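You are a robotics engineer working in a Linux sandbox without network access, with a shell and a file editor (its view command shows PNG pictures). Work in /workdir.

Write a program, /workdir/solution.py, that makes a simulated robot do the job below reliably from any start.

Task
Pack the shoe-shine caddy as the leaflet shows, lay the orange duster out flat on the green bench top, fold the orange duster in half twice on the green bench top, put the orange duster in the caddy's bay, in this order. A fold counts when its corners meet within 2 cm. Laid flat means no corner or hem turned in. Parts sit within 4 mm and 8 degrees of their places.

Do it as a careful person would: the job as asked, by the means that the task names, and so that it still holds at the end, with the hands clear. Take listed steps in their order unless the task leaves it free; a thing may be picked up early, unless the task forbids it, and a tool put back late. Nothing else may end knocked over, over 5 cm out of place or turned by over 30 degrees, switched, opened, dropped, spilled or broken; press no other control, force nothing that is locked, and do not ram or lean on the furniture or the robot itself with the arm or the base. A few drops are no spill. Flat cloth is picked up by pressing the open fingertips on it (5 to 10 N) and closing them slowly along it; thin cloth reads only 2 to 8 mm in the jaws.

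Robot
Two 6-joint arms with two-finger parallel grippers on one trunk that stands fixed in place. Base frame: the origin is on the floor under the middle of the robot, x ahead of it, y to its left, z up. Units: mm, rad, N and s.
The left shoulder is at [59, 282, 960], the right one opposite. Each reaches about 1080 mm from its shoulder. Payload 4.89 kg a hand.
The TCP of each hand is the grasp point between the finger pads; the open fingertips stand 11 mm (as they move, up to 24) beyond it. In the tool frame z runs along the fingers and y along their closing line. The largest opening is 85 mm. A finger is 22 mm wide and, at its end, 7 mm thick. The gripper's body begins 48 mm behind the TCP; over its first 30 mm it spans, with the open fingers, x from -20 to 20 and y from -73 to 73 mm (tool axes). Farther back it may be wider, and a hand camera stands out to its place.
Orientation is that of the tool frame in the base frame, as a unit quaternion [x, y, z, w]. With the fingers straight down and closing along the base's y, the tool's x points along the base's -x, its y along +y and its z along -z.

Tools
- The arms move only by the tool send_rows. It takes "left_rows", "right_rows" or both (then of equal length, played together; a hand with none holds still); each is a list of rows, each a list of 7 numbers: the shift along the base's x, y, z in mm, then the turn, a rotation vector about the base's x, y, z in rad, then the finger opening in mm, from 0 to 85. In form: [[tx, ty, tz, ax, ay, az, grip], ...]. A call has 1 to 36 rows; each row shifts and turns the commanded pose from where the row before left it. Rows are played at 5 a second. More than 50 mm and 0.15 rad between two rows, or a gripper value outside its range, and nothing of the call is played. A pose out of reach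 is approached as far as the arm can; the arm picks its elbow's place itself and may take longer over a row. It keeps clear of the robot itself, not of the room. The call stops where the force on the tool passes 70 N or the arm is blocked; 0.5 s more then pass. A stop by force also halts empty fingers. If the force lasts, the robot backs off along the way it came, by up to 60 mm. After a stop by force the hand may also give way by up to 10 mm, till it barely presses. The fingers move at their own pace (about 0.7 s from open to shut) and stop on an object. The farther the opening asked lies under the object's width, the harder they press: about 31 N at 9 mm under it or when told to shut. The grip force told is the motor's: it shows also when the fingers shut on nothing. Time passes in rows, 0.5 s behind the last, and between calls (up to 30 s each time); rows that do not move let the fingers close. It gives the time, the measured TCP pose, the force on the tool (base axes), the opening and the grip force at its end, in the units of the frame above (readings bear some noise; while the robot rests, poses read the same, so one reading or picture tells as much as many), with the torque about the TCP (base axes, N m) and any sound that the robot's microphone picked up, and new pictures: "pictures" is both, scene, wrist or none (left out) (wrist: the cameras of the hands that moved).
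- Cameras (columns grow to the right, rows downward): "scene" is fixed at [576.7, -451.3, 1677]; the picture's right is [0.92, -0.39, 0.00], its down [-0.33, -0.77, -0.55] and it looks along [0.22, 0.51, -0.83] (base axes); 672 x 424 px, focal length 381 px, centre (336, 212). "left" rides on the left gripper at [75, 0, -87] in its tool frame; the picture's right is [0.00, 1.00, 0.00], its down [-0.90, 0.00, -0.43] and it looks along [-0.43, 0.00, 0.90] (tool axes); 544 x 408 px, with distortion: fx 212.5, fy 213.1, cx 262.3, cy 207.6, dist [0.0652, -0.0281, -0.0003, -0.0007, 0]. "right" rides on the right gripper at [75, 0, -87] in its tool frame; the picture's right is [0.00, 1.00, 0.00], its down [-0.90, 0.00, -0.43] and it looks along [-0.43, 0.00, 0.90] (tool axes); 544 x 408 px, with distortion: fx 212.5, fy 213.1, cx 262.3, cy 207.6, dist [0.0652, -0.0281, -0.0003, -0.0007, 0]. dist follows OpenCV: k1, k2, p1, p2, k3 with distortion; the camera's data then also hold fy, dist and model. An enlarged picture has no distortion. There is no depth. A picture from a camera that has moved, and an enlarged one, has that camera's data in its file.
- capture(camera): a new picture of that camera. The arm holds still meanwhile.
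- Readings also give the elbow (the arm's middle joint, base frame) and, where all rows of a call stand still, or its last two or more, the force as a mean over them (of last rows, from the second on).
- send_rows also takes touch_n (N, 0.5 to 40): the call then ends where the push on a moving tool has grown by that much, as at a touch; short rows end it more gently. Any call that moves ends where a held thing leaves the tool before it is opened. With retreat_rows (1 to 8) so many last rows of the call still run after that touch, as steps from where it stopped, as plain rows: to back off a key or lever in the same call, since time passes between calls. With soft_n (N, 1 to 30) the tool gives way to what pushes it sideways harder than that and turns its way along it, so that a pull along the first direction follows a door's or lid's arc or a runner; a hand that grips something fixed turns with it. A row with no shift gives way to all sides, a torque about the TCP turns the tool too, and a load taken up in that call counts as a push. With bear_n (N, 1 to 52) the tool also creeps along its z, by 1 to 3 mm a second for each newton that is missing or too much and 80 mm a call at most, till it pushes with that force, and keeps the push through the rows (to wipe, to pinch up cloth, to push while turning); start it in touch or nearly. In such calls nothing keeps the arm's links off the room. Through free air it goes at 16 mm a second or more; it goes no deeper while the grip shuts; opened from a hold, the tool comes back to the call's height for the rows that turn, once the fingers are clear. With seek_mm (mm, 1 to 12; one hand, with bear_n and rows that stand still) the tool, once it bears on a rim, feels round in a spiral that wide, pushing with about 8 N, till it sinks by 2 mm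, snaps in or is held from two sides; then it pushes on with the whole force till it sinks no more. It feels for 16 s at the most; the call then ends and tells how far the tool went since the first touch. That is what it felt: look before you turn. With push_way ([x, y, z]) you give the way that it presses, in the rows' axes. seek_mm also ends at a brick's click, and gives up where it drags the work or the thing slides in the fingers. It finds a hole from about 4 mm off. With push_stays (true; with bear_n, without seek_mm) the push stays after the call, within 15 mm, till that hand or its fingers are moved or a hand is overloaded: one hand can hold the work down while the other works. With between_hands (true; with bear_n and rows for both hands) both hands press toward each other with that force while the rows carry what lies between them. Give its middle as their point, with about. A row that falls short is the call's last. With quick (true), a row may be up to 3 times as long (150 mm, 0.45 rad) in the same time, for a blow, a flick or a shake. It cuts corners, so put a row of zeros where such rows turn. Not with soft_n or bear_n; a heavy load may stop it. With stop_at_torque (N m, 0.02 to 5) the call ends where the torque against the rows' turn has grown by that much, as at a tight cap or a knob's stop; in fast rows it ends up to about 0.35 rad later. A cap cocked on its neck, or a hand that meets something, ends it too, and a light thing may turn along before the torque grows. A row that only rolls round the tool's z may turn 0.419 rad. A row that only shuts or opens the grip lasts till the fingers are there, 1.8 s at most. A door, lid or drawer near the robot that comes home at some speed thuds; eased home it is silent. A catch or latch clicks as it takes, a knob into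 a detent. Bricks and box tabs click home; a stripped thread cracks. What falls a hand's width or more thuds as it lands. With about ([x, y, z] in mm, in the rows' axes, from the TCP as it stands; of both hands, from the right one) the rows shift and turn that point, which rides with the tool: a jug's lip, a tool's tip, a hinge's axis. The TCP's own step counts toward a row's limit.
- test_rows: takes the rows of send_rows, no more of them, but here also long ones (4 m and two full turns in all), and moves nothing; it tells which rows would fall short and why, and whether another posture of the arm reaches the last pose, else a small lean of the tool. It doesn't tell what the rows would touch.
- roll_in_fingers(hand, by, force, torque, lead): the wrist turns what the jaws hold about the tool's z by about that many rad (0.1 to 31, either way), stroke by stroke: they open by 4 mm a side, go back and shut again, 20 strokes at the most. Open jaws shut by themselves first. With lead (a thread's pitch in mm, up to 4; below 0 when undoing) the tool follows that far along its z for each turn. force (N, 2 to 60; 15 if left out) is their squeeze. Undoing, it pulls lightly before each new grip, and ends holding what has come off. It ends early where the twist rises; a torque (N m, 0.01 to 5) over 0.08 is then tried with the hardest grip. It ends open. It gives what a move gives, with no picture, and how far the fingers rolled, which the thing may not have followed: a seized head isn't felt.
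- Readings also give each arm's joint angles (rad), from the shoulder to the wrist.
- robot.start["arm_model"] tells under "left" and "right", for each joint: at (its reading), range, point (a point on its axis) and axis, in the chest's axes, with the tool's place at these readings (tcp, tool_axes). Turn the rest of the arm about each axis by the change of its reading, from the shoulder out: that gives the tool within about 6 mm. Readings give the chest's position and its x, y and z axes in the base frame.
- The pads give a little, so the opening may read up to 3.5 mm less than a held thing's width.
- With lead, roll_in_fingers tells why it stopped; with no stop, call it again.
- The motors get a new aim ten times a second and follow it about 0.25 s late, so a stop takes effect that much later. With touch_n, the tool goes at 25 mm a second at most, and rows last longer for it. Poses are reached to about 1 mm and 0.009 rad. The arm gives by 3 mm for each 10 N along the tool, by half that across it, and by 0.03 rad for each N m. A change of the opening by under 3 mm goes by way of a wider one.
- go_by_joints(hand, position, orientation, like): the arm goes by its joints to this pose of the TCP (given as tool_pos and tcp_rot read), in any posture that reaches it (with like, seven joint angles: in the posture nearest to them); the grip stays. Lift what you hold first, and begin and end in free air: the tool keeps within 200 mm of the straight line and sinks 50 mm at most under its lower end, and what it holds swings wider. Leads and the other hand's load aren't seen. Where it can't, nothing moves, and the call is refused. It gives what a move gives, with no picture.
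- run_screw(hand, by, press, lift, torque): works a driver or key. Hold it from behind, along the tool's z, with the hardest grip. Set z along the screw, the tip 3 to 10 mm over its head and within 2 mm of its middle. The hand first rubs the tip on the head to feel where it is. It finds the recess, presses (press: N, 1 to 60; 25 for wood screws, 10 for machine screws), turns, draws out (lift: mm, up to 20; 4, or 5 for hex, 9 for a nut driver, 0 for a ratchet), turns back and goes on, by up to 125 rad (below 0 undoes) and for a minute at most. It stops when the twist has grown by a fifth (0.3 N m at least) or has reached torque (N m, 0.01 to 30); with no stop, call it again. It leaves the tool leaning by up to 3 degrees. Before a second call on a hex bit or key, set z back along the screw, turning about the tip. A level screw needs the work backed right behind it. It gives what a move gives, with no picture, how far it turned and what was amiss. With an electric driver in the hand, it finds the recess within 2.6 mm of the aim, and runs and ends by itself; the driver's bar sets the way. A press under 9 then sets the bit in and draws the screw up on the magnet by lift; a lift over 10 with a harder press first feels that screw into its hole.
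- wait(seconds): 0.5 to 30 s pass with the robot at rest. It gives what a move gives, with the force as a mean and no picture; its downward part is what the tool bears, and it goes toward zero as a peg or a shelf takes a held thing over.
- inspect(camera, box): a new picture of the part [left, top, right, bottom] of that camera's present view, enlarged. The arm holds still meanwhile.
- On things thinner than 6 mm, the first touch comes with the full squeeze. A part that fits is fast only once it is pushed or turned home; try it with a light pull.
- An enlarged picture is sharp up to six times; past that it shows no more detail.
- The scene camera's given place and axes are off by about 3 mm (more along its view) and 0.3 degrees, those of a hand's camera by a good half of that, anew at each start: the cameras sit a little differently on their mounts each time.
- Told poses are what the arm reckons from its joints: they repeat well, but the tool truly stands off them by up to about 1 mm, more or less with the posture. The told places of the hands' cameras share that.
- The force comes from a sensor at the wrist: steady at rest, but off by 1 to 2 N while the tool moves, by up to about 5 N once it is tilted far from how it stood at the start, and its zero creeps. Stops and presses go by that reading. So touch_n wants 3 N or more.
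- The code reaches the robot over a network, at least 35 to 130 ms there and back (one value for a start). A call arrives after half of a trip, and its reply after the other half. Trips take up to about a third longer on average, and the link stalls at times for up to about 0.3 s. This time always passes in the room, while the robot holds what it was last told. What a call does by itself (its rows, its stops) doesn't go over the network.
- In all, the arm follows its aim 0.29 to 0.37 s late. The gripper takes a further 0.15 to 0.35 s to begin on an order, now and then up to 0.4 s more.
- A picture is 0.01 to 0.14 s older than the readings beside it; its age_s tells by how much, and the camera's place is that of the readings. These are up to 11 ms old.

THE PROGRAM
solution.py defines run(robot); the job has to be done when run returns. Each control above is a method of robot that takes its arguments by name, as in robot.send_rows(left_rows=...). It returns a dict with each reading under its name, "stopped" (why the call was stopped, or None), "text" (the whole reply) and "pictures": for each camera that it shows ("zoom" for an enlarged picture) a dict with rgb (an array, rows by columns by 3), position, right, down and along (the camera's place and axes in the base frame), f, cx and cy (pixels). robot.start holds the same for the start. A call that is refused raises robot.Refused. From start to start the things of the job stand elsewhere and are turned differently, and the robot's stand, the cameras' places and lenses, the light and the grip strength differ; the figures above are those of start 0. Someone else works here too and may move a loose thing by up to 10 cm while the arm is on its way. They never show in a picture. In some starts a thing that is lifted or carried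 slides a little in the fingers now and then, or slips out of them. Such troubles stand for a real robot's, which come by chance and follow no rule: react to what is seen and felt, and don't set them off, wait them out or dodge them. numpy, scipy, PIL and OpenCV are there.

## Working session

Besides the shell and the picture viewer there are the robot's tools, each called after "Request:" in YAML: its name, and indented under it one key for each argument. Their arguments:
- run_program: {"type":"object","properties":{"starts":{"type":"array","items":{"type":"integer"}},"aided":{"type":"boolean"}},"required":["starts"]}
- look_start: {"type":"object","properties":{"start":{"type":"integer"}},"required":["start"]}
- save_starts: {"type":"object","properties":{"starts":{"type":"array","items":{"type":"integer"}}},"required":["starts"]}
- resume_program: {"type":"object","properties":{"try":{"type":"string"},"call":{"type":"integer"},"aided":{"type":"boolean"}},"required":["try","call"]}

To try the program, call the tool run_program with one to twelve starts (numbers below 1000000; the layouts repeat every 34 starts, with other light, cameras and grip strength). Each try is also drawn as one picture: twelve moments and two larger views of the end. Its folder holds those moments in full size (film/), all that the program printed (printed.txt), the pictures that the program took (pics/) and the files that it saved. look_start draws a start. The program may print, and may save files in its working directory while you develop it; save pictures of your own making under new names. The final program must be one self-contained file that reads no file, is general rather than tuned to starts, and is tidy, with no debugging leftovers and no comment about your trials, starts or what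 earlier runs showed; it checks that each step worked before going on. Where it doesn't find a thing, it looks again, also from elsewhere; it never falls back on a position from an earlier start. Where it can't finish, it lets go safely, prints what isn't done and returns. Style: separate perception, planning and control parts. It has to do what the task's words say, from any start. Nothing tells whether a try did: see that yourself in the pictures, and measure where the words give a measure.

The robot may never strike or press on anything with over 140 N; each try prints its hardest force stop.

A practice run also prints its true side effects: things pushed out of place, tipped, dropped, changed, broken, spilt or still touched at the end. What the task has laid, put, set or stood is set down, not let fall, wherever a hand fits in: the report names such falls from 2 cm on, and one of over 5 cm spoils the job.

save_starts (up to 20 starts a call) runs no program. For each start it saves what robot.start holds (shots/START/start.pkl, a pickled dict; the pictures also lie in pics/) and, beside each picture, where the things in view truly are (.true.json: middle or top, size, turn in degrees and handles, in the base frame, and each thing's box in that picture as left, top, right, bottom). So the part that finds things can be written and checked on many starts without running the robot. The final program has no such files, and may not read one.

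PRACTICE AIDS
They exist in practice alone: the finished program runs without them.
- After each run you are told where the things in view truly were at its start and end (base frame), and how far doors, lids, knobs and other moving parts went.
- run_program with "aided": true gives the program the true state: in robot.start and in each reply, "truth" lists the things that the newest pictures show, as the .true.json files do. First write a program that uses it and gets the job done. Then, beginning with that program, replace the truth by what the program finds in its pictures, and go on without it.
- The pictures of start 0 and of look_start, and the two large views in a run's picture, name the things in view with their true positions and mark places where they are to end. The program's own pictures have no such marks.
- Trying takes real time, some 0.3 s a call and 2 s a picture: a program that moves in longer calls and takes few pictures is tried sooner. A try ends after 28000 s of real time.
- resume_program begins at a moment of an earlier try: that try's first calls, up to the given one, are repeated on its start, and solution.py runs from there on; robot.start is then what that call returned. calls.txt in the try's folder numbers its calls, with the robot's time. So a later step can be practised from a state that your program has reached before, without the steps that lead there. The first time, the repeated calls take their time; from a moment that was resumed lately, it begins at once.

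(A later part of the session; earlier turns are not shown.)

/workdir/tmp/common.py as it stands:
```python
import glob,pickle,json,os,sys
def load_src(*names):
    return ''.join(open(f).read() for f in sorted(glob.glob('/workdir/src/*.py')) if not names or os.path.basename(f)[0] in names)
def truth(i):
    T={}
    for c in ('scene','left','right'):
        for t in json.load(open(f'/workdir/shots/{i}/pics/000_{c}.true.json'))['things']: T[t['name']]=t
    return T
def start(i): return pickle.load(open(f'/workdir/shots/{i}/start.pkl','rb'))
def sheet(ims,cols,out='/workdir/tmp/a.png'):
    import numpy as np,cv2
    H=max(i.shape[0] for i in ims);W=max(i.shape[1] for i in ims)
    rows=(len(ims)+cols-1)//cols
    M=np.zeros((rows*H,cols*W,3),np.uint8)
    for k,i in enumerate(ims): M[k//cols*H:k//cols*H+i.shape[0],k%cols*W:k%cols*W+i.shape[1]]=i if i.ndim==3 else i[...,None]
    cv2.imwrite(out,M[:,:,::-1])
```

```bash
cd /workdir; cat exp/c0.py exp/v.py exp/c1.py; cat mk.sh
```

```text
SPY=PLACE=None; SEEN=[]; VERB=0; RNG=np.random.default_rng(START)
np.set_printoptions(precision=1,suppress=True,linewidth=200)
def own(): return np.array(SPY.truth['orange duster']['own_corners'])
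def which(p):
    d=np.linalg.norm(own()[:,:2]-p[:2],axis=1); return f'{d.argmin()}' if d.min()<22 else '-'
def ints(a): return np.round(a).astype(int).tolist()
def gaps(way):
    C=own(); pairs=min(([(0,1),(2,3)],[(0,3),(1,2)]),key=lambda ps:sum(np.linalg.norm(C[i]-C[j]) for i,j in ps))
    out=[]
    for i,j in sorted(pairs,key=lambda p:-C[p[0],1]):
        v=(C[i]-C[j])*np.sign(C[i,2]-C[j,2]+1e-3); out.append(ints([v[:2]@way,v[:2]@left_of(way),v[2]]))
    return out
def spreadof(): C=own(); return f'SPREAD {np.linalg.norm(C[:,None]-C,axis=2).max():.0f} xy {np.linalg.norm(C[:,None,:2]-C[:,:2],axis=2).max():.0f}'
def packet(way,spine):
    C=own(); P=(C-C[C[:,2].argmin()])[np.argsort(C[:,2])]; return spreadof(),ints(np.c_[P[:,:2]@way,P[:,:2]@spine,P[:,2]][1:])
def cloth_note(tag,part=None,*a):
    R=SPY; H=PLACE.hands; head=f"[{R.n}] {tag}"
    if tag=='seen':
        d=a[0]; t=R.truth['orange duster']; C=own(); SEEN.append((R.n,d.outline,t,PLACE.hands.mounts))
        if d.open: x=f"in {d.turned_in:.0f} true {ints(np.linalg.norm(C-np.roll(C,-1,0),axis=1)-270)} z {ints(C[:,2]-741)}"
        elif min(d.misfit(270,135),d.misfit(135,135))<25: x=f"{ints(np.r_[d.sides,d.diagonals])} top {t['top_z']}"
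        else: x=' '.join(f'{which(k.tip)}:{k.score:.1f}' for k in d.corners[:4])
        print(head,f"{d.share:.2f}/{t['lies_open']}",x,'' if d.whole else 'CUT')
    elif tag=='plan': cloth_note.plan=' '.join(f"{h[0]}:{which(p.edge)}" for h,p in a[0].pinches.items())
    elif tag=='pinched': print(head,cloth_note.plan,*[f"w{H.width(h)} g{H.squeeze(h):.0f}" for h,p in a[0].pinches.items()])
    elif tag in('laid','lifted'): print(head,*[f"{h[0]} w{H.width(h)}" for h in a[0].pinches])
    elif tag=='flaw': print('    wipe',f"{np.degrees(wrap(angle_of(a[0].way)-a[1].yaw)):.0f}deg",ints([d for _,d in a[0].spots]))
    elif tag=='wiped' and VERB: print(head,H.force(a[0].holder),H.force(other(a[0].holder)),H.pose(other(a[0].holder)).pos)
    elif tag=='flat': print('FLAT')
    elif tag=='fold1': print('FOLD1',*gaps(a[0]))
    elif tag=='fold2': print('FOLD2',*packet(*a))
    elif tag=='stowed':
        hd,d,F=a; (h,p),=hd.pinches.items(); w=-turn2(hd.paths[h][-1].yaw-hd.grips[h].yaw)@p.inward
        print('STOWED',*packet(w,left_of(w)),'wall',ints(BAY.side_distance(into(F.scene.caddy,np.c_[d.outline,0*d.outline[:,0]])).max()),'turn',ints(np.degrees(wrap(d.yaws[0]-yaw_of(F.scene.caddy),np.pi/2))))
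        tip=d.tips[(d.tips@w).argmax()]; inw=unit(d.tips.mean(0)-tip)
        F.place.travel(h,hd.paths[h][-1].moved(70*UP),8.); F.cloth.pat(h,[tip+x*inw for x in (45,28,12)],757); F.look(8); print('PAT',*packet(w,left_of(w)))
note=cloth_note
REC=[]; CUR={}
def state():
    t=SPY.truth['orange duster']; return dict(n=SPY.n,C=own(),open=t['lies_open'],top=t['top_z'])
def record(kind,**k): REC.append(dict(kind=kind,after=state(),**k)); pickle.dump(REC,open('rec.pkl','wb'))
def vnote(tag,part=None,*a):
    H=PLACE.hands
    if tag=='turned': CUR.update(spine=a[1],width=CUR['w'])
    elif tag=='laid': CUR['w']=H.width(next(iter(a[0].paths))); cloth_note(tag,part,*a)
    elif tag=='neaten':
        d,way,length,F=a; rims,out=d.lanes(way); curls=[int(d.curl(r,out)) for r in rims]
        if length>200: record('fold1',way=way); print('FOLD1',curls,*gaps(way))
        else: record('fold2',way=way,**CUR); print('FOLD2',curls if (rims[0]-rims[2])@CUR['spine']<0 else curls[::-1],*packet(way,CUR['spine']))
    elif tag=='stowed':
        hd,d,F,way,spine=a; (h,p),=hd.pinches.items(); T=turn2(hd.paths[h][-1].yaw-hd.grips[h].yaw); way,spine=T@way,T@spine
        def show(d): record('stow',way=way,spine=spine,corner=STOW['corner'],width=CUR['w']); print('STOWED',*packet(way,spine),'wall',ints(BAY.side_distance(into(F.scene.caddy,np.c_[d.outline,0*d.outline[:,0]])).max()),'turn',ints(np.degrees(wrap(d.yaws[0]-yaw_of(F.scene.caddy),np.pi/2))))
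        show(d)
        if d.misfit(135,135)<40:
            tip=d.tips[(d.tips@(way-spine)).argmax()]; out=unit(tip-d.tips.mean(0))
            if not STOW['corner']: rims,o=d.lanes(-way); F.cloth.stroke_out(rims[1],o,0,757); show(F.look(8))
            F.cloth.stroke_out(tip-3*out,out,0,757); show(F.look(8))
    else:
        cloth_note(tag,part,*a)
        if tag=='seen' and (SPY.n>250 or time.time()-SPY.t0>1300): raise KeyError('budget')
note=vnote
def vary():
    STOW.update(corner=START in (1,3,5,7,10,16)); TURN.update(opening=57. if START in (1,2,5,6,10,14) else 48.); print(STOW['corner'],TURN['opening'])
def cloth(place):
    try: Folder(place).finish()
    except KeyError as e: print(e)
def run(robot):
    global SPY,PLACE
    SPY=R=Spy(robot); PLACE=place=Workplace(R); vary()
    try:
        place.get_bearings(); place.calibrate('right'); place.calibrate('left'); cloth(place)
    except Trouble as e: print('GAVE UP',e)
    finally:
        pickle.dump(SEEN,open('seen.pkl','wb')); R.save(); print('real',time.time()-R.t0)
#!/bin/bash
# mk.sh exp/file... : build an experiment as solution.py
cd /workdir; cat src/[a-y]*.py exp/dev.py "$@" > solution.py; python3 tmp/lint.py solution.py && echo built
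```

Request:
run_program:
  starts: [1,2,3,4,5,6,7,9,10,14,16,17]
  aided: true

```text
start 1: the program crashed; ended at 366 s after 156 calls; force stops 0; side effects: none; picture: runs/066_start1/film.png
truly, at the start (base frame, mm): black wax tin middle [677.0, -275.0, 753.0], turned 169.0 degrees; brown wax tin middle [339.0, -584.0, 753.0], turned 58.0 degrees; cream wax tin middle [659.0, -384.0, 753.0], turned 124.0 degrees; black dauber middle [540.0, -263.0, 768.0], turned -1.0 degrees; brown dauber middle [447.0, -262.0, 768.0], turned -107.0 degrees; cream dauber middle [614.0, -275.0, 768.0], turned 22.0 degrees; blue cream pot middle [555.0, -454.0, 763.0], turned -143.0 degrees; red cream pot middle [333.0, -419.0, 763.0], turned -132.0 degrees; black buffing brush middle [359.0, -297.0, 758.0], turned 46.0 degrees; brown buffing brush middle [423.0, -402.0, 758.0], turned 7.0 degrees; orange duster middle [448.0, 146.0, 758.0], its own corners [[555.0, 169.0, 784.0], [494.0, 78.0, 742.0], [459.0, 98.0, 761.0], [400.0, 259.0, 747.0]], 30% lying open; green bench top top [630.0, 0.0, 740.0], turned -90.0 degrees; caddy's bay top [402.0, -110.0, 752.0], turned -90.0 degrees; shoe-shine caddy middle [495.0, -110.0, 758.0], turned -90.0 degrees; leaflet middle [841.0, -80.0, 873.0], turned -87.0 degrees
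truly, at the end (base frame, mm): black wax tin middle [677.0, -275.0, 753.0], turned 169.0 degrees; brown wax tin middle [339.0, -584.0, 753.0], turned 58.0 degrees; cream wax tin middle [659.0, -384.0, 753.0], turned 124.0 degrees; black dauber middle [540.0, -263.0, 768.0], turned -1.0 degrees; brown dauber middle [447.0, -262.0, 768.0], turned -107.0 degrees; cream dauber middle [614.0, -275.0, 768.0], turned 22.0 degrees; blue cream pot middle [555.0, -454.0, 763.0], turned -143.0 degrees; red cream pot middle [333.0, -419.0, 763.0], turned -132.0 degrees; black buffing brush middle [359.0, -297.0, 758.0], turned 46.0 degrees; brown buffing brush middle [423.0, -402.0, 758.0], turned 7.0 degrees; orange duster middle [493.0, 398.0, 748.0], its own corners [[433.0, 435.0, 754.0], [434.0, 397.0, 756.0], [453.0, 482.0, 748.0], [451.0, 484.0, 750.0]], 27% lying open; green bench top top [630.0, 0.0, 740.0], turned -90.0 degrees; caddy's bay top [402.0, -110.0, 752.0], turned -90.0 degrees
Traceback (most recent call last):
  File "solution.py", line 2609, in run
    place.get_bearings(); place.calibrate('right'); place.calibrate('left'); cloth(place)
                                                                             ~~~~~^^^^^^^
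  File "solution.py", line 2603, in cloth
    try: Folder(place).finish()
         ~~~~~~~~~~~~~~~~~~~~^^
  File "solution.py", line 2499, in finish
    self.stow(*self.fold_again(self.fold_once(fold), -fold.way), -fold.way)
               ~~~~~~~~~~~~~~~^^^^^^^^^^^^^^^^^^^^^^^^^^^^^^^^^
  File "solution.py", line 2480, in fold_again
    return self.neaten(fold.way, DUSTER_SIDE / 2, 8), fold.way
           ~~~~~~~~~~~^^^^^^^^^^^^^^^^^^^^^^^^^^^^^^
  File "solution.py", line 2458, in neaten
    self.cloth.stroke_out(rim, outward, curl, BENCH_Z + thickness)
    ~~~~~~~~~~~~~~~~~~~~~^^^^^^^^^^^^^^^^^^^^^^^^^^^^^^^^^^^^^^^^^
  File "solution.py", line 2261, in stroke_out
    for back in (min(2 * depth - 45, 35), 0)[depth < 27:]:
                ~~~~~~~~~~~~~~~~~~~~~~~~~~~~^^^^^^^^^^^^^
TypeError: slice indices must be integers or None or have an __index__ method

start 2: the program crashed; ended at 251 s after 109 calls; force stops 0; side effects: none; picture: runs/066_start2/film.png
truly, at the start (base frame, mm): black wax tin middle [794.0, -361.0, 753.0], turned -137.0 degrees; brown wax tin middle [656.0, -253.0, 753.0], turned -10.0 degrees; cream wax tin middle [1048.0, -280.0, 753.0], turned -107.0 degrees; black dauber middle [892.0, -260.0, 768.0], turned 122.0 degrees; brown dauber middle [695.0, -320.0, 768.0], turned 143.0 degrees; cream dauber middle [676.0, -435.0, 768.0], turned 160.0 degrees; blue cream pot middle [750.0, -489.0, 763.0], turned -116.0 degrees; red cream pot middle [625.0, -330.0, 763.0], turned 87.0 degrees; black buffing brush middle [774.0, -265.0, 758.0], turned 3.0 degrees; brown buffing brush middle [920.0, -412.0, 758.0], turned 37.0 degrees; orange duster middle [789.0, 240.0, 755.0], its own corners [[868.0, 308.0, 745.0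], [863.0, 229.0, 741.0], [800.0, 120.0, 774.0], [672.0, 299.0, 745.0]], 37% lying open; green bench top top [930.0, 100.0, 740.0], turned -90.0 degrees; caddy's bay top [702.0, -10.0, 752.0], turned -90.0 degrees; shoe-shine caddy middle [795.0, -10.0, 758.0], turned -90.0 degrees
truly, at the end (base frame, mm): black wax tin middle [794.0, -361.0, 753.0], turned -137.0 degrees; brown wax tin middle [656.0, -253.0, 753.0], turned -10.0 degrees; cream wax tin middle [1048.0, -280.0, 753.0], turned -107.0 degrees; black dauber middle [892.0, -260.0, 768.0], turned 122.0 degrees; brown dauber middle [695.0, -320.0, 768.0], turned 143.0 degrees; cream dauber middle [676.0, -435.0, 768.0], turned 160.0 degrees; blue cream pot middle [750.0, -489.0, 763.0], turned -116.0 degrees; red cream pot middle [625.0, -330.0, 763.0], turned 87.0 degrees; black buffing brush middle [774.0, -265.0, 758.0], turned 3.0 degrees; brown buffing brush middle [920.0, -412.0, 758.0], turned 37.0 degrees; orange duster middle [763.0, 459.0, 745.0], its own corners [[708.0, 480.0, 763.0], [736.0, 541.0, 746.0], [734.0, 546.0, 744.0], [728.0, 549.0, 743.0]], 27% lying open; green bench top top [930.0, 100.0, 740.0], turned -90.0 degrees; caddy's bay top [702.0, -10.0, 752.0], turned -90.0 degrees
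Traceback (most recent call last):
  File "solution.py", line 2609, in run
    place.get_bearings(); place.calibrate('right'); place.calibrate('left'); cloth(place)
                                                                             ~~~~~^^^^^^^
  File "solution.py", line 2603, in cloth
    try: Folder(place).finish()
         ~~~~~~~~~~~~~~~~~~~~^^
  File "solution.py", line 2499, in finish
    self.stow(*self.fold_again(self.fold_once(fold), -fold.way), -fold.way)
               ~~~~~~~~~~~~~~~^^^^^^^^^^^^^^^^^^^^^^^^^^^^^^^^^
  File "solution.py", line 2480, in fold_again
    return self.neaten(fold.way, DUSTER_SIDE / 2, 8), fold.way
           ~~~~~~~~~~~^^^^^^^^^^^^^^^^^^^^^^^^^^^^^^
  File "solution.py", line 2458, in neaten
    self.cloth.stroke_out(rim, outward, curl, BENCH_Z + thickness)
    ~~~~~~~~~~~~~~~~~~~~~^^^^^^^^^^^^^^^^^^^^^^^^^^^^^^^^^^^^^^^^^
  File "solution.py", line 2261, in stroke_out
    for back in (min(2 * depth - 45, 35), 0)[depth < 27:]:
                ~~~~~~~~~~~~~~~~~~~~~~~~~~~~^^^^^^^^^^^^^
TypeError: slice indices must be integers or None or have an __index__ method

start 3: the program crashed; ended at 174 s after 79 calls; force stops 0; side effects: none; picture: runs/066_start3/film.png
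truly, at the start (base frame, mm): black wax tin middle [530.0, -331.0, 753.0], turned -113.0 degrees; brown wax tin middle [490.0, -243.0, 753.0], turned -152.0 degrees; cream wax tin middle [780.0, -351.0, 753.0], turned -39.0 degrees; black dauber middle [510.0, -400.0, 768.0], turned -33.0 degrees; brown dauber middle [599.0, -345.0, 768.0], turned 76.0 degrees; cream dauber middle [649.0, -280.0, 768.0], turned -24.0 degrees; blue cream pot middle [874.0, -359.0, 763.0], turned 9.0 degrees; red cream pot middle [531.0, -493.0, 763.0], turned 97.0 degrees; black buffing brush middle [811.0, -261.0, 758.0], turned 173.0 degrees; brown buffing brush middle [662.0, -496.0, 758.0], turned 102.0 degrees; orange duster middle [575.0, 273.0, 760.0], its own corners [[664.0, 312.0, 752.0], [645.0, 230.0, 742.0], [611.0, 241.0, 766.0], [478.0, 357.0, 741.0]], 28% lying open; green bench top top [780.0, 50.0, 740.0], turned -90.0 degrees; caddy's bay top [552.0, -60.0, 752.0], turned -90.0 degrees; shoe-shine caddy middle [645.0, -60.0, 758.0], turned -90.0 degrees
truly, at the end (base frame, mm): black wax tin middle [530.0, -331.0, 753.0], turned -113.0 degrees; brown wax tin middle [490.0, -243.0, 753.0], turned -152.0 degrees; cream wax tin middle [780.0, -351.0, 753.0], turned -39.0 degrees; black dauber middle [510.0, -400.0, 768.0], turned -33.0 degrees; brown dauber middle [599.0, -345.0, 768.0], turned 76.0 degrees; cream dauber middle [649.0, -280.0, 768.0], turned -24.0 degrees; blue cream pot middle [874.0, -359.0, 763.0], turned 9.0 degrees; red cream pot middle [531.0, -493.0, 763.0], turned 97.0 degrees; black buffing brush middle [811.0, -261.0, 758.0], turned 173.0 degrees; brown buffing brush middle [662.0, -496.0, 758.0], turned 102.0 degrees; orange duster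 middle [573.0, 402.0, 744.0], its own corners [[521.0, 468.0, 756.0], [530.0, 481.0, 744.0], [527.0, 483.0, 742.0], [525.0, 482.0, 741.0]], 27% lying open; green bench top top [780.0, 50.0, 740.0], turned -90.0 degrees; caddy's bay top [552.0, -60.0, 752.0], turned -90.0 degrees
Traceback (most recent call last):
  File "solution.py", line 2609, in run
    place.get_bearings(); place.calibrate('right'); place.calibrate('left'); cloth(place)
                                                                             ~~~~~^^^^^^^
  File "solution.py", line 2603, in cloth
    try: Folder(place).finish()
         ~~~~~~~~~~~~~~~~~~~~^^
  File "solution.py", line 2499, in finish
    self.stow(*self.fold_again(self.fold_once(fold), -fold.way), -fold.way)
               ~~~~~~~~~~~~~~~^^^^^^^^^^^^^^^^^^^^^^^^^^^^^^^^^
  File "solution.py", line 2480, in fold_again
    return self.neaten(fold.way, DUSTER_SIDE / 2, 8), fold.way
           ~~~~~~~~~~~^^^^^^^^^^^^^^^^^^^^^^^^^^^^^^
  File "solution.py", line 2458, in neaten
    self.cloth.stroke_out(rim, outward, curl, BENCH_Z + thickness)
    ~~~~~~~~~~~~~~~~~~~~~^^^^^^^^^^^^^^^^^^^^^^^^^^^^^^^^^^^^^^^^^
  File "solution.py", line 2261, in stroke_out
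    for back in (min(2 * depth - 45, 35), 0)[depth < 27:]:
                ~~~~~~~~~~~~~~~~~~~~~~~~~~~~^^^^^^^^^^^^^
TypeError: slice indices must be integers or None or have an __index__ method

start 4: the program crashed; ended at 339 s after 146 calls; force stops 0; side effects: none; picture: runs/066_start4/film.png
truly, at the start (base frame, mm): black wax tin middle [537.0, -234.0, 753.0], turned -76.0 degrees; brown wax tin middle [432.0, -182.0, 753.0], turned -95.0 degrees; cream wax tin middle [706.0, -188.0, 753.0], turned -79.0 degrees; black dauber middle [473.0, -276.0, 768.0], turned 114.0 degrees; brown dauber middle [429.0, -257.0, 768.0], turned 0.0 degrees; cream dauber middle [871.0, -229.0, 768.0], turned 145.0 degrees; blue cream pot middle [538.0, -308.0, 763.0], turned 33.0 degrees; red cream pot middle [456.0, -363.0, 763.0], turned -6.0 degrees; black buffing brush middle [798.0, -309.0, 758.0], turned -176.0 degrees; brown buffing brush middle [572.0, -427.0, 758.0], turned 36.0 degrees; orange duster middle [626.0, 339.0, 758.0], its own corners [[654.0, 450.0, 741.0], [696.0, 309.0, 748.0], [659.0, 290.0, 766.0], [533.0, 413.0, 746.0]], 30% lying open; green bench top top [730.0, 100.0, 740.0], turned -90.0 degrees; caddy's bay top [502.0, -10.0, 752.0], turned -90.0 degrees; shoe-shine caddy middle [595.0, -10.0, 758.0], turned -90.0 degrees
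truly, at the end (base frame, mm): black wax tin middle [537.0, -234.0, 753.0], turned -76.0 degrees; brown wax tin middle [432.0, -182.0, 753.0], turned -95.0 degrees; cream wax tin middle [706.0, -188.0, 753.0], turned -79.0 degrees; black dauber middle [473.0, -276.0, 768.0], turned 114.0 degrees; brown dauber middle [429.0, -257.0, 768.0], turned 0.0 degrees; cream dauber middle [871.0, -229.0, 768.0], turned 145.0 degrees; blue cream pot middle [538.0, -308.0, 763.0], turned 33.0 degrees; red cream pot middle [456.0, -363.0, 763.0], turned -6.0 degrees; black buffing brush middle [798.0, -309.0, 758.0], turned -176.0 degrees; brown buffing brush middle [572.0, -427.0, 758.0], turned 36.0 degrees; orange duster middle [492.0, 376.0, 743.0], its own corners [[489.0, 529.0, 743.0], [502.0, 514.0, 760.0], [376.0, 290.0, 747.0], [381.0, 281.0, 743.0]], 51% lying open; green bench top top [730.0, 100.0, 740.0], turned -90.0 degrees; caddy's bay top [502.0, -10.0, 752.0], turned -90.0 degrees
Traceback (most recent call last):
  File "solution.py", line 2609, in run
    place.get_bearings(); place.calibrate('right'); place.calibrate('left'); cloth(place)
                                                                             ~~~~~^^^^^^^
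  File "solution.py", line 2603, in cloth
    try: Folder(place).finish()
         ~~~~~~~~~~~~~~~~~~~~^^
  File "solution.py", line 2499, in finish
    self.stow(*self.fold_again(self.fold_once(fold), -fold.way), -fold.way)
                               ~~~~~~~~~~~~~~^^^^^^
  File "solution.py", line 2467, in fold_once
    return self.neaten(fold.way, DUSTER_SIDE, 4)
           ~~~~~~~~~~~^^^^^^^^^^^^^^^^^^^^^^^^^^
  File "solution.py", line 2458, in neaten
    self.cloth.stroke_out(rim, outward, curl, BENCH_Z + thickness)
    ~~~~~~~~~~~~~~~~~~~~~^^^^^^^^^^^^^^^^^^^^^^^^^^^^^^^^^^^^^^^^^
  File "solution.py", line 2261, in stroke_out
    for back in (min(2 * depth - 45, 35), 0)[depth < 27:]:
                ~~~~~~~~~~~~~~~~~~~~~~~~~~~~^^^^^^^^^^^^^
TypeError: slice indices must be integers or None or have an __index__ method

start 5: the program crashed; ended at 407 s after 172 calls; force stops 0; side effects: none; picture: runs/066_start5/film.png
truly, at the start (base frame, mm): black wax tin middle [740.0, -289.0, 753.0], turned 111.0 degrees; brown wax tin middle [632.0, -232.0, 753.0], turned 25.0 degrees; cream wax tin middle [612.0, -493.0, 753.0], turned 99.0 degrees; black dauber middle [674.0, -336.0, 768.0], turned 60.0 degrees; brown dauber middle [764.0, -492.0, 768.0], turned -91.0 degrees; cream dauber middle [735.0, -379.0, 768.0], turned -154.0 degrees; blue cream pot middle [852.0, -232.0, 763.0], turned 149.0 degrees; red cream pot middle [542.0, -401.0, 763.0], turned -84.0 degrees; black buffing brush middle [618.0, -370.0, 758.0], turned -85.0 degrees; brown buffing brush middle [945.0, -427.0, 758.0], turned 100.0 degrees; orange duster middle [729.0, 315.0, 752.0], its own corners [[827.0, 405.0, 741.0], [786.0, 268.0, 741.0], [663.0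, 199.0, 750.0], [670.0, 431.0, 745.0]], 44% lying open; green bench top top [880.0, 50.0, 740.0], turned -90.0 degrees; caddy's bay top [652.0, -60.0, 752.0], turned -90.0 degrees; shoe-shine caddy middle [745.0, -60.0, 758.0], turned -90.0 degrees
truly, at the end (base frame, mm): black wax tin middle [740.0, -289.0, 753.0], turned 111.0 degrees; brown wax tin middle [632.0, -232.0, 753.0], turned 25.0 degrees; cream wax tin middle [612.0, -493.0, 753.0], turned 99.0 degrees; black dauber middle [674.0, -336.0, 768.0], turned 60.0 degrees; brown dauber middle [764.0, -492.0, 768.0], turned -91.0 degrees; cream dauber middle [735.0, -379.0, 768.0], turned -154.0 degrees; blue cream pot middle [852.0, -232.0, 763.0], turned 149.0 degrees; red cream pot middle [542.0, -401.0, 763.0], turned -84.0 degrees; black buffing brush middle [618.0, -370.0, 758.0], turned -85.0 degrees; brown buffing brush middle [945.0, -427.0, 758.0], turned 100.0 degrees; orange duster middle [709.0, 309.0, 742.0], its own corners [[712.0, 118.0, 748.0], [888.0, 317.0, 753.0], [704.0, 505.0, 741.0], [567.0, 305.0, 741.0]], 96% lying open; green bench top top [880.0, 50.0, 740.0], turned -90.0 degrees; caddy's bay top [652.0, -60.0, 752.0], turned -90.0 degrees
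Traceback (most recent call last):
  File "solution.py", line 2609, in run
    place.get_bearings(); place.calibrate('right'); place.calibrate('left'); cloth(place)
                                                                             ~~~~~^^^^^^^
  File "solution.py", line 2603, in cloth
    try: Folder(place).finish()
         ~~~~~~~~~~~~~~~~~~~~^^
  File "solution.py", line 2496, in finish
    fold = self.flatten()
  File "solution.py", line 2431, in flatten
    duster = self.smooth_out(duster)
  File "solution.py", line 2418, in smooth_out
    self.cloth.stroke_out(rim, flaw.way, depth)
    ~~~~~~~~~~~~~~~~~~~~~^^^^^^^^^^^^^^^^^^^^^^
  File "solution.py", line 2261, in stroke_out
    for back in (min(2 * depth - 45, 35), 0)[depth < 27:]:
                ~~~~~~~~~~~~~~~~~~~~~~~~~~~~^^^^^^^^^^^^^
TypeError: slice indices must be integers or None or have an __index__ method

start 6: the program crashed; ended at 523 s after 207 calls; force stops 0; side effects: none; picture: runs/066_start6/film.png
truly, at the start (base frame, mm): black wax tin middle [541.0, -407.0, 753.0], turned 0.0 degrees; brown wax tin middle [321.0, -197.0, 753.0], turned -96.0 degrees; cream wax tin middle [453.0, -200.0, 753.0], turned 91.0 degrees; black dauber middle [378.0, -348.0, 768.0], turned -117.0 degrees; brown dauber middle [462.0, -143.0, 768.0], turned 77.0 degrees; cream dauber middle [436.0, -319.0, 768.0], turned -95.0 degrees; red cream pot middle [378.0, -288.0, 763.0], turned 116.0 degrees; black buffing brush middle [673.0, -194.0, 758.0], turned -9.0 degrees; brown buffing brush middle [601.0, -296.0, 758.0], turned 10.0 degrees; orange duster middle [396.0, 398.0, 759.0], its own corners [[453.0, 488.0, 749.0], [436.0, 341.0, 742.0], [419.0, 346.0, 741.0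], [330.0, 493.0, 741.0]], 26% lying open; green bench top top [580.0, 150.0, 740.0], turned -90.0 degrees; caddy's bay top [352.0, 40.0, 752.0], turned -90.0 degrees; leaflet middle [798.0, 157.0, 873.0], turned -91.0 degrees; shoe-shine caddy middle [445.0, 40.0, 758.0], turned -90.0 degrees
truly, at the end (base frame, mm): black wax tin middle [541.0, -407.0, 753.0], turned 0.0 degrees; brown wax tin middle [321.0, -197.0, 753.0], turned -96.0 degrees; cream wax tin middle [453.0, -200.0, 753.0], turned 91.0 degrees; black dauber middle [378.0, -348.0, 768.0], turned -117.0 degrees; brown dauber middle [462.0, -143.0, 768.0], turned 77.0 degrees; cream dauber middle [436.0, -319.0, 768.0], turned -95.0 degrees; blue cream pot middle [248.0, -230.0, 763.0], turned 117.0 degrees; red cream pot middle [378.0, -288.0, 763.0], turned 116.0 degrees; black buffing brush middle [673.0, -194.0, 758.0], turned -9.0 degrees; brown buffing brush middle [601.0, -296.0, 758.0], turned 10.0 degrees; orange duster middle [448.0, 411.0, 745.0], its own corners [[391.0, 466.0, 758.0], [391.0, 479.0, 743.0], [378.0, 473.0, 742.0], [380.0, 470.0, 741.0]], 27% lying open; green bench top top [580.0, 150.0, 740.0], turned -90.0 degrees; caddy's bay top [352.0, 40.0, 752.0], turned -90.0 degrees
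Traceback (most recent call last):
  File "solution.py", line 2609, in run
    place.get_bearings(); place.calibrate('right'); place.calibrate('left'); cloth(place)
                                                                             ~~~~~^^^^^^^
  File "solution.py", line 2603, in cloth
    try: Folder(place).finish()
         ~~~~~~~~~~~~~~~~~~~~^^
  File "solution.py", line 2499, in finish
    self.stow(*self.fold_again(self.fold_once(fold), -fold.way), -fold.way)
               ~~~~~~~~~~~~~~~^^^^^^^^^^^^^^^^^^^^^^^^^^^^^^^^^
  File "solution.py", line 2480, in fold_again
    return self.neaten(fold.way, DUSTER_SIDE / 2, 8), fold.way
           ~~~~~~~~~~~^^^^^^^^^^^^^^^^^^^^^^^^^^^^^^
  File "solution.py", line 2458, in neaten
    self.cloth.stroke_out(rim, outward, curl, BENCH_Z + thickness)
    ~~~~~~~~~~~~~~~~~~~~~^^^^^^^^^^^^^^^^^^^^^^^^^^^^^^^^^^^^^^^^^
  File "solution.py", line 2261, in stroke_out
    for back in (min(2 * depth - 45, 35), 0)[depth < 27:]:
                ~~~~~~~~~~~~~~~~~~~~~~~~~~~~^^^^^^^^^^^^^
TypeError: slice indices must be integers or None or have an __index__ method

start 7: the program crashed; ended at 228 s after 98 calls; force stops 0; side effects: none; picture: runs/066_start7/film.png
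truly, at the start (base frame, mm): black wax tin middle [837.0, -463.0, 753.0], turned -159.0 degrees; brown wax tin middle [562.0, -348.0, 753.0], turned -112.0 degrees; cream wax tin middle [734.0, -258.0, 753.0], turned 116.0 degrees; black dauber middle [832.0, -368.0, 768.0], turned 126.0 degrees; brown dauber middle [544.0, -481.0, 768.0], turned -160.0 degrees; cream dauber middle [617.0, -239.0, 768.0], turned 125.0 degrees; blue cream pot middle [700.0, -456.0, 763.0], turned 93.0 degrees; red cream pot middle [538.0, -425.0, 763.0], turned 82.0 degrees; black buffing brush middle [820.0, -282.0, 758.0], turned -72.0 degrees; brown buffing brush middle [895.0, -339.0, 758.0], turned -90.0 degrees; orange duster middle [666.0, 179.0, 759.0], its own corners [[754.0, 207.0, 745.0], [728.0, 145.0, 742.0], [691.0, 134.0, 754.0], [583.0, 270.0, 750.0]], 30% lying open; green bench top top [830.0, 50.0, 740.0], turned -90.0 degrees; caddy's bay top [602.0, -60.0, 752.0], turned -90.0 degrees; shoe-shine caddy middle [695.0, -60.0, 758.0], turned -90.0 degrees
truly, at the end (base frame, mm): black wax tin middle [837.0, -463.0, 753.0], turned -159.0 degrees; brown wax tin middle [562.0, -348.0, 753.0], turned -112.0 degrees; cream wax tin middle [734.0, -258.0, 753.0], turned 116.0 degrees; black dauber middle [832.0, -368.0, 768.0], turned 126.0 degrees; brown dauber middle [544.0, -481.0, 768.0], turned -160.0 degrees; cream dauber middle [617.0, -239.0, 768.0], turned 125.0 degrees; blue cream pot middle [700.0, -456.0, 763.0], turned 93.0 degrees; red cream pot middle [538.0, -425.0, 763.0], turned 82.0 degrees; black buffing brush middle [820.0, -282.0, 758.0], turned -72.0 degrees; brown buffing brush middle [895.0, -339.0, 758.0], turned -90.0 degrees; orange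 duster middle [681.0, 412.0, 745.0], its own corners [[661.0, 502.0, 746.0], [674.0, 491.0, 744.0], [660.0, 484.0, 765.0], [657.0, 501.0, 743.0]], 27% lying open; green bench top top [830.0, 50.0, 740.0], turned -90.0 degrees; caddy's bay top [602.0, -60.0, 752.0], turned -90.0 degrees
Traceback (most recent call last):
  File "solution.py", line 2609, in run
    place.get_bearings(); place.calibrate('right'); place.calibrate('left'); cloth(place)
                                                                             ~~~~~^^^^^^^
  File "solution.py", line 2603, in cloth
    try: Folder(place).finish()
         ~~~~~~~~~~~~~~~~~~~~^^
  File "solution.py", line 2499, in finish
    self.stow(*self.fold_again(self.fold_once(fold), -fold.way), -fold.way)
               ~~~~~~~~~~~~~~~^^^^^^^^^^^^^^^^^^^^^^^^^^^^^^^^^
  File "solution.py", line 2480, in fold_again
    return self.neaten(fold.way, DUSTER_SIDE / 2, 8), fold.way
           ~~~~~~~~~~~^^^^^^^^^^^^^^^^^^^^^^^^^^^^^^
  File "solution.py", line 2458, in neaten
    self.cloth.stroke_out(rim, outward, curl, BENCH_Z + thickness)
    ~~~~~~~~~~~~~~~~~~~~~^^^^^^^^^^^^^^^^^^^^^^^^^^^^^^^^^^^^^^^^^
  File "solution.py", line 2261, in stroke_out
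    for back in (min(2 * depth - 45, 35), 0)[depth < 27:]:
                ~~~~~~~~~~~~~~~~~~~~~~~~~~~~^^^^^^^^^^^^^
TypeError: slice indices must be integers or None or have an __index__ method

start 9: the program crashed; ended at 501 s after 207 calls; force stops 0; side effects: none; picture: runs/066_start9/film.png
truly, at the start (base frame, mm): black wax tin middle [546.0, -185.0, 753.0], turned -19.0 degrees; brown wax tin middle [401.0, -226.0, 753.0], turned -3.0 degrees; cream wax tin middle [392.0, -349.0, 753.0], turned -175.0 degrees; black dauber middle [556.0, -292.0, 768.0], turned -146.0 degrees; brown dauber middle [363.0, -470.0, 768.0], turned 45.0 degrees; cream dauber middle [355.0, -418.0, 768.0], turned 136.0 degrees; blue cream pot middle [501.0, -452.0, 763.0], turned -22.0 degrees; red cream pot middle [304.0, -349.0, 763.0], turned -15.0 degrees; black buffing brush middle [659.0, -194.0, 758.0], turned 90.0 degrees; brown buffing brush middle [658.0, -369.0, 758.0], turned 150.0 degrees; orange duster middle [512.0, 252.0, 758.0], its own corners [[578.0, 350.0, 768.0], [575.0, 195.0, 741.0], [539.0, 190.0, 741.0], [408.0, 297.0, 755.0]], 29% lying open; green bench top top [630.0, 100.0, 740.0], turned -90.0 degrees; caddy's bay top [402.0, -10.0, 752.0], turned -90.0 degrees; leaflet middle [839.0, -85.0, 873.0], turned -80.0 degrees; shoe-shine caddy middle [495.0, -10.0, 758.0], turned -90.0 degrees
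truly, at the end (base frame, mm): black wax tin middle [546.0, -185.0, 753.0], turned -19.0 degrees; brown wax tin middle [401.0, -226.0, 753.0], turned -3.0 degrees; cream wax tin middle [392.0, -349.0, 753.0], turned -175.0 degrees; black dauber middle [556.0, -292.0, 768.0], turned -146.0 degrees; brown dauber middle [363.0, -470.0, 768.0], turned 45.0 degrees; cream dauber middle [355.0, -418.0, 768.0], turned 136.0 degrees; blue cream pot middle [501.0, -452.0, 763.0], turned -22.0 degrees; red cream pot middle [304.0, -349.0, 763.0], turned -15.0 degrees; black buffing brush middle [659.0, -194.0, 758.0], turned 90.0 degrees; brown buffing brush middle [658.0, -369.0, 758.0], turned 150.0 degrees; orange duster middle [478.0, 377.0, 744.0], its own corners [[449.0, 527.0, 752.0], [388.0, 267.0, 747.0], [393.0, 257.0, 742.0], [455.0, 520.0, 747.0]], 48% lying open; green bench top top [630.0, 100.0, 740.0], turned -90.0 degrees; caddy's bay top [402.0, -10.0, 752.0], turned -90.0 degrees
Traceback (most recent call last):
  File "solution.py", line 2609, in run
    place.get_bearings(); place.calibrate('right'); place.calibrate('left'); cloth(place)
                                                                             ~~~~~^^^^^^^
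  File "solution.py", line 2603, in cloth
    try: Folder(place).finish()
         ~~~~~~~~~~~~~~~~~~~~^^
  File "solution.py", line 2499, in finish
    self.stow(*self.fold_again(self.fold_once(fold), -fold.way), -fold.way)
                               ~~~~~~~~~~~~~~^^^^^^
  File "solution.py", line 2467, in fold_once
    return self.neaten(fold.way, DUSTER_SIDE, 4)
           ~~~~~~~~~~~^^^^^^^^^^^^^^^^^^^^^^^^^^
  File "solution.py", line 2458, in neaten
    self.cloth.stroke_out(rim, outward, curl, BENCH_Z + thickness)
    ~~~~~~~~~~~~~~~~~~~~~^^^^^^^^^^^^^^^^^^^^^^^^^^^^^^^^^^^^^^^^^
  File "solution.py", line 2261, in stroke_out
    for back in (min(2 * depth - 45, 35), 0)[depth < 27:]:
                ~~~~~~~~~~~~~~~~~~~~~~~~~~~~^^^^^^^^^^^^^
TypeError: slice indices must be integers or None or have an __index__ method

start 10: the program crashed; ended at 222 s after 98 calls; force stops 0; side effects: none; picture: runs/066_start10/film.png
truly, at the start (base frame, mm): black wax tin middle [805.0, -442.0, 753.0], turned 154.0 degrees; brown wax tin middle [693.0, -393.0, 753.0], turned 144.0 degrees; cream wax tin middle [698.0, -171.0, 753.0], turned 87.0 degrees; black dauber middle [673.0, -299.0, 768.0], turned 36.0 degrees; brown dauber middle [613.0, -183.0, 768.0], turned 88.0 degrees; cream dauber middle [884.0, -366.0, 768.0], turned 140.0 degrees; blue cream pot middle [558.0, -225.0, 763.0], turned -58.0 degrees; red cream pot middle [620.0, -315.0, 763.0], turned -85.0 degrees; black buffing brush middle [796.0, -203.0, 758.0], turned -148.0 degrees; brown buffing brush middle [771.0, -303.0, 758.0], turned -15.0 degrees; orange duster middle [632.0, 310.0, 759.0], its own corners [[712.0, 373.0, 754.0], [700.0, 288.0, 753.0], [634.0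, 184.0, 744.0], [522.0, 362.0, 748.0]], 34% lying open; green bench top top [830.0, 100.0, 740.0], turned -90.0 degrees; caddy's bay top [602.0, -10.0, 752.0], turned -90.0 degrees; shoe-shine caddy middle [695.0, -10.0, 758.0], turned -90.0 degrees
truly, at the end (base frame, mm): black wax tin middle [805.0, -442.0, 753.0], turned 154.0 degrees; brown wax tin middle [693.0, -393.0, 753.0], turned 144.0 degrees; cream wax tin middle [698.0, -171.0, 753.0], turned 87.0 degrees; black dauber middle [673.0, -299.0, 768.0], turned 36.0 degrees; brown dauber middle [613.0, -183.0, 768.0], turned 88.0 degrees; cream dauber middle [884.0, -366.0, 768.0], turned 140.0 degrees; blue cream pot middle [558.0, -225.0, 763.0], turned -58.0 degrees; red cream pot middle [620.0, -315.0, 763.0], turned -85.0 degrees; black buffing brush middle [796.0, -203.0, 758.0], turned -148.0 degrees; brown buffing brush middle [771.0, -303.0, 758.0], turned -15.0 degrees; orange duster middle [667.0, 462.0, 746.0], its own corners [[650.0, 556.0, 741.0], [639.0, 533.0, 751.0], [659.0, 552.0, 753.0], [645.0, 551.0, 742.0]], 27% lying open; green bench top top [830.0, 100.0, 740.0], turned -90.0 degrees; caddy's bay top [602.0, -10.0, 752.0], turned -90.0 degrees
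Traceback (most recent call last):
  File "solution.py", line 2609, in run
    place.get_bearings(); place.calibrate('right'); place.calibrate('left'); cloth(place)
                                                                             ~~~~~^^^^^^^
  File "solution.py", line 2603, in cloth
    try: Folder(place).finish()
         ~~~~~~~~~~~~~~~~~~~~^^
  File "solution.py", line 2499, in finish
    self.stow(*self.fold_again(self.fold_once(fold), -fold.way), -fold.way)
               ~~~~~~~~~~~~~~~^^^^^^^^^^^^^^^^^^^^^^^^^^^^^^^^^
  File "solution.py", line 2480, in fold_again
    return self.neaten(fold.way, DUSTER_SIDE / 2, 8), fold.way
           ~~~~~~~~~~~^^^^^^^^^^^^^^^^^^^^^^^^^^^^^^
  File "solution.py", line 2458, in neaten
    self.cloth.stroke_out(rim, outward, curl, BENCH_Z + thickness)
    ~~~~~~~~~~~~~~~~~~~~~^^^^^^^^^^^^^^^^^^^^^^^^^^^^^^^^^^^^^^^^^
  File "solution.py", line 2261, in stroke_out
    for back in (min(2 * depth - 45, 35), 0)[depth < 27:]:
                ~~~~~~~~~~~~~~~~~~~~~~~~~~~~^^^^^^^^^^^^^
TypeError: slice indices must be integers or None or have an __index__ method

start 14: the program crashed; ended at 239 s after 104 calls; force stops 0; side effects: none; picture: runs/066_start14/film.png
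truly, at the start (base frame, mm): black wax tin middle [772.0, -452.0, 753.0], turned 7.0 degrees; brown wax tin middle [766.0, -220.0, 753.0], turned 71.0 degrees; cream wax tin middle [607.0, -198.0, 753.0], turned 31.0 degrees; black dauber middle [727.0, -289.0, 768.0], turned -101.0 degrees; brown dauber middle [872.0, -284.0, 768.0], turned -83.0 degrees; cream dauber middle [853.0, -212.0, 768.0], turned -161.0 degrees; blue cream pot middle [654.0, -440.0, 763.0], turned -34.0 degrees; red cream pot middle [626.0, -353.0, 763.0], turned -97.0 degrees; black buffing brush middle [611.0, -279.0, 758.0], turned -179.0 degrees; brown buffing brush middle [828.0, -356.0, 758.0], turned 14.0 degrees; orange duster middle [736.0, 262.0, 757.0], its own corners [[823.0, 265.0, 753.0], [790.0, 205.0, 742.0], [697.0, 152.0, 743.0], [683.0, 374.0, 747.0]], 36% lying open; green bench top top [880.0, 100.0, 740.0], turned -90.0 degrees; caddy's bay top [652.0, -10.0, 752.0], turned -90.0 degrees; shoe-shine caddy middle [745.0, -10.0, 758.0], turned -90.0 degrees
truly, at the end (base frame, mm): black wax tin middle [772.0, -452.0, 753.0], turned 7.0 degrees; brown wax tin middle [766.0, -220.0, 753.0], turned 71.0 degrees; cream wax tin middle [607.0, -198.0, 753.0], turned 31.0 degrees; black dauber middle [727.0, -289.0, 768.0], turned -101.0 degrees; brown dauber middle [872.0, -284.0, 768.0], turned -83.0 degrees; cream dauber middle [853.0, -212.0, 768.0], turned -161.0 degrees; blue cream pot middle [654.0, -440.0, 763.0], turned -34.0 degrees; red cream pot middle [626.0, -353.0, 763.0], turned -97.0 degrees; black buffing brush middle [611.0, -279.0, 758.0], turned -179.0 degrees; brown buffing brush middle [828.0, -356.0, 758.0], turned 14.0 degrees; orange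 duster middle [718.0, 459.0, 745.0], its own corners [[696.0, 554.0, 741.0], [684.0, 533.0, 746.0], [702.0, 547.0, 756.0], [690.0, 544.0, 745.0]], 28% lying open; green bench top top [880.0, 100.0, 740.0], turned -90.0 degrees; caddy's bay top [652.0, -10.0, 752.0], turned -90.0 degrees
Traceback (most recent call last):
  File "solution.py", line 2609, in run
    place.get_bearings(); place.calibrate('right'); place.calibrate('left'); cloth(place)
                                                                             ~~~~~^^^^^^^
  File "solution.py", line 2603, in cloth
    try: Folder(place).finish()
         ~~~~~~~~~~~~~~~~~~~~^^
  File "solution.py", line 2499, in finish
    self.stow(*self.fold_again(self.fold_once(fold), -fold.way), -fold.way)
               ~~~~~~~~~~~~~~~^^^^^^^^^^^^^^^^^^^^^^^^^^^^^^^^^
  File "solution.py", line 2480, in fold_again
    return self.neaten(fold.way, DUSTER_SIDE / 2, 8), fold.way
           ~~~~~~~~~~~^^^^^^^^^^^^^^^^^^^^^^^^^^^^^^
  File "solution.py", line 2458, in neaten
    self.cloth.stroke_out(rim, outward, curl, BENCH_Z + thickness)
    ~~~~~~~~~~~~~~~~~~~~~^^^^^^^^^^^^^^^^^^^^^^^^^^^^^^^^^^^^^^^^^
  File "solution.py", line 2261, in stroke_out
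    for back in (min(2 * depth - 45, 35), 0)[depth < 27:]:
                ~~~~~~~~~~~~~~~~~~~~~~~~~~~~^^^^^^^^^^^^^
TypeError: slice indices must be integers or None or have an __index__ method

start 16: the program ran to its end; ended at 54 s after 32 calls; force stops 0; side effects: none; picture: runs/066_start16/film.png
truly, at the start (base frame, mm): black wax tin middle [558.0, -310.0, 753.0], turned -147.0 degrees; brown wax tin middle [468.0, -278.0, 753.0], turned -145.0 degrees; cream wax tin middle [649.0, -283.0, 753.0], turned -93.0 degrees; black dauber middle [627.0, -374.0, 768.0], turned 23.0 degrees; brown dauber middle [612.0, -217.0, 768.0], turned 55.0 degrees; cream dauber middle [477.0, -494.0, 768.0], turned -131.0 degrees; blue cream pot middle [670.0, -432.0, 763.0], turned -80.0 degrees; red cream pot middle [486.0, -404.0, 763.0], turned -3.0 degrees; black buffing brush middle [795.0, -262.0, 758.0], turned 119.0 degrees; brown buffing brush middle [784.0, -387.0, 758.0], turned 134.0 degrees; orange duster middle [644.0, 205.0, 761.0], its own corners [[726.0, 200.0, 760.0], [686.0, 145.0, 742.0], [649.0, 155.0, 748.0], [606.0, 304.0, 741.0]], 26% lying open; green bench top top [780.0, 50.0, 740.0], turned -90.0 degrees; caddy's bay top [552.0, -60.0, 752.0], turned -90.0 degrees; shoe-shine caddy middle [645.0, -60.0, 758.0], turned -90.0 degrees
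truly, at the end (base frame, mm): black wax tin middle [558.0, -310.0, 753.0], turned -147.0 degrees; brown wax tin middle [468.0, -278.0, 753.0], turned -145.0 degrees; cream wax tin middle [649.0, -283.0, 753.0], turned -93.0 degrees; black dauber middle [627.0, -374.0, 768.0], turned 23.0 degrees; brown dauber middle [612.0, -217.0, 768.0], turned 55.0 degrees; cream dauber middle [477.0, -494.0, 768.0], turned -131.0 degrees; blue cream pot middle [670.0, -432.0, 763.0], turned -80.0 degrees; red cream pot middle [486.0, -404.0, 763.0], turned -3.0 degrees; black buffing brush middle [795.0, -262.0, 758.0], turned 119.0 degrees; brown buffing brush middle [784.0, -387.0, 758.0], turned 134.0 degrees; orange duster middle [644.0, 205.0, 761.0], its own corners [[726.0, 200.0, 760.0], [686.0, 145.0, 742.0], [649.0, 155.0, 748.0], [606.0, 304.0, 741.0]], 26% lying open; green bench top top [780.0, 50.0, 740.0], turned -90.0 degrees; caddy's bay top [552.0, -60.0, 752.0], turned -90.0 degrees

start 17: the program crashed; ended at 151 s after 66 calls; force stops 0; side effects: none; picture: runs/066_start17/film.png
truly, at the start (base frame, mm): black wax tin middle [788.0, -189.0, 753.0], turned -91.0 degrees; brown wax tin middle [492.0, -172.0, 753.0], turned -100.0 degrees; cream wax tin middle [705.0, -433.0, 753.0], turned -45.0 degrees; black dauber middle [604.0, -352.0, 768.0], turned 59.0 degrees; brown dauber middle [745.0, -245.0, 768.0], turned -77.0 degrees; cream dauber middle [588.0, -115.0, 768.0], turned 63.0 degrees; blue cream pot middle [563.0, -262.0, 763.0], turned -155.0 degrees; red cream pot middle [525.0, -343.0, 763.0], turned 104.0 degrees; black buffing brush middle [691.0, -193.0, 758.0], turned 89.0 degrees; brown buffing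 brush middle [814.0, -319.0, 758.0], turned 42.0 degrees; orange duster middle [651.0, 388.0, 758.0], its own corners [[688.0, 499.0, 741.0], [722.0, 341.0, 742.0], [685.0, 342.0, 741.0], [564.0, 459.0, 741.0]], 27% lying open; green bench top top [780.0, 150.0, 740.0], turned -90.0 degrees; caddy's bay top [552.0, 40.0, 752.0], turned -90.0 degrees; shoe-shine caddy middle [645.0, 40.0, 758.0], turned -90.0 degrees
truly, at the end (base frame, mm): black wax tin middle [788.0, -189.0, 753.0], turned -91.0 degrees; brown wax tin middle [492.0, -172.0, 753.0], turned -100.0 degrees; cream wax tin middle [705.0, -433.0, 753.0], turned -45.0 degrees; black dauber middle [604.0, -352.0, 768.0], turned 59.0 degrees; brown dauber middle [745.0, -245.0, 768.0], turned -77.0 degrees; cream dauber middle [588.0, -115.0, 768.0], turned 63.0 degrees; blue cream pot middle [563.0, -262.0, 763.0], turned -155.0 degrees; red cream pot middle [525.0, -343.0, 763.0], turned 104.0 degrees; black buffing brush middle [691.0, -193.0, 758.0], turned 89.0 degrees; brown buffing brush middle [814.0, -319.0, 758.0], turned 42.0 degrees; orange duster middle [598.0, 405.0, 742.0], its own corners [[601.0, 601.0, 741.0], [787.0, 403.0, 743.0], [590.0, 210.0, 741.0], [430.0, 385.0, 743.0]], 96% lying open; green bench top top [780.0, 150.0, 740.0], turned -90.0 degrees; caddy's bay top [552.0, 40.0, 752.0], turned -90.0 degrees
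Traceback (most recent call last):
  File "solution.py", line 2609, in run
    place.get_bearings(); place.calibrate('right'); place.calibrate('left'); cloth(place)
                                                                             ~~~~~^^^^^^^
  File "solution.py", line 2603, in cloth
    try: Folder(place).finish()
         ~~~~~~~~~~~~~~~~~~~~^^
  File "solution.py", line 2496, in finish
    fold = self.flatten()
  File "solution.py", line 2431, in flatten
    duster = self.smooth_out(duster)
  File "solution.py", line 2418, in smooth_out
    self.cloth.stroke_out(rim, flaw.way, depth)
    ~~~~~~~~~~~~~~~~~~~~~^^^^^^^^^^^^^^^^^^^^^^
  File "solution.py", line 2261, in stroke_out
    for back in (min(2 * depth - 45, 35), 0)[depth < 27:]:
                ~~~~~~~~~~~~~~~~~~~~~~~~~~~~^^^^^^^^^^^^^
TypeError: slice indices must be integers or None or have an __index__ method
```

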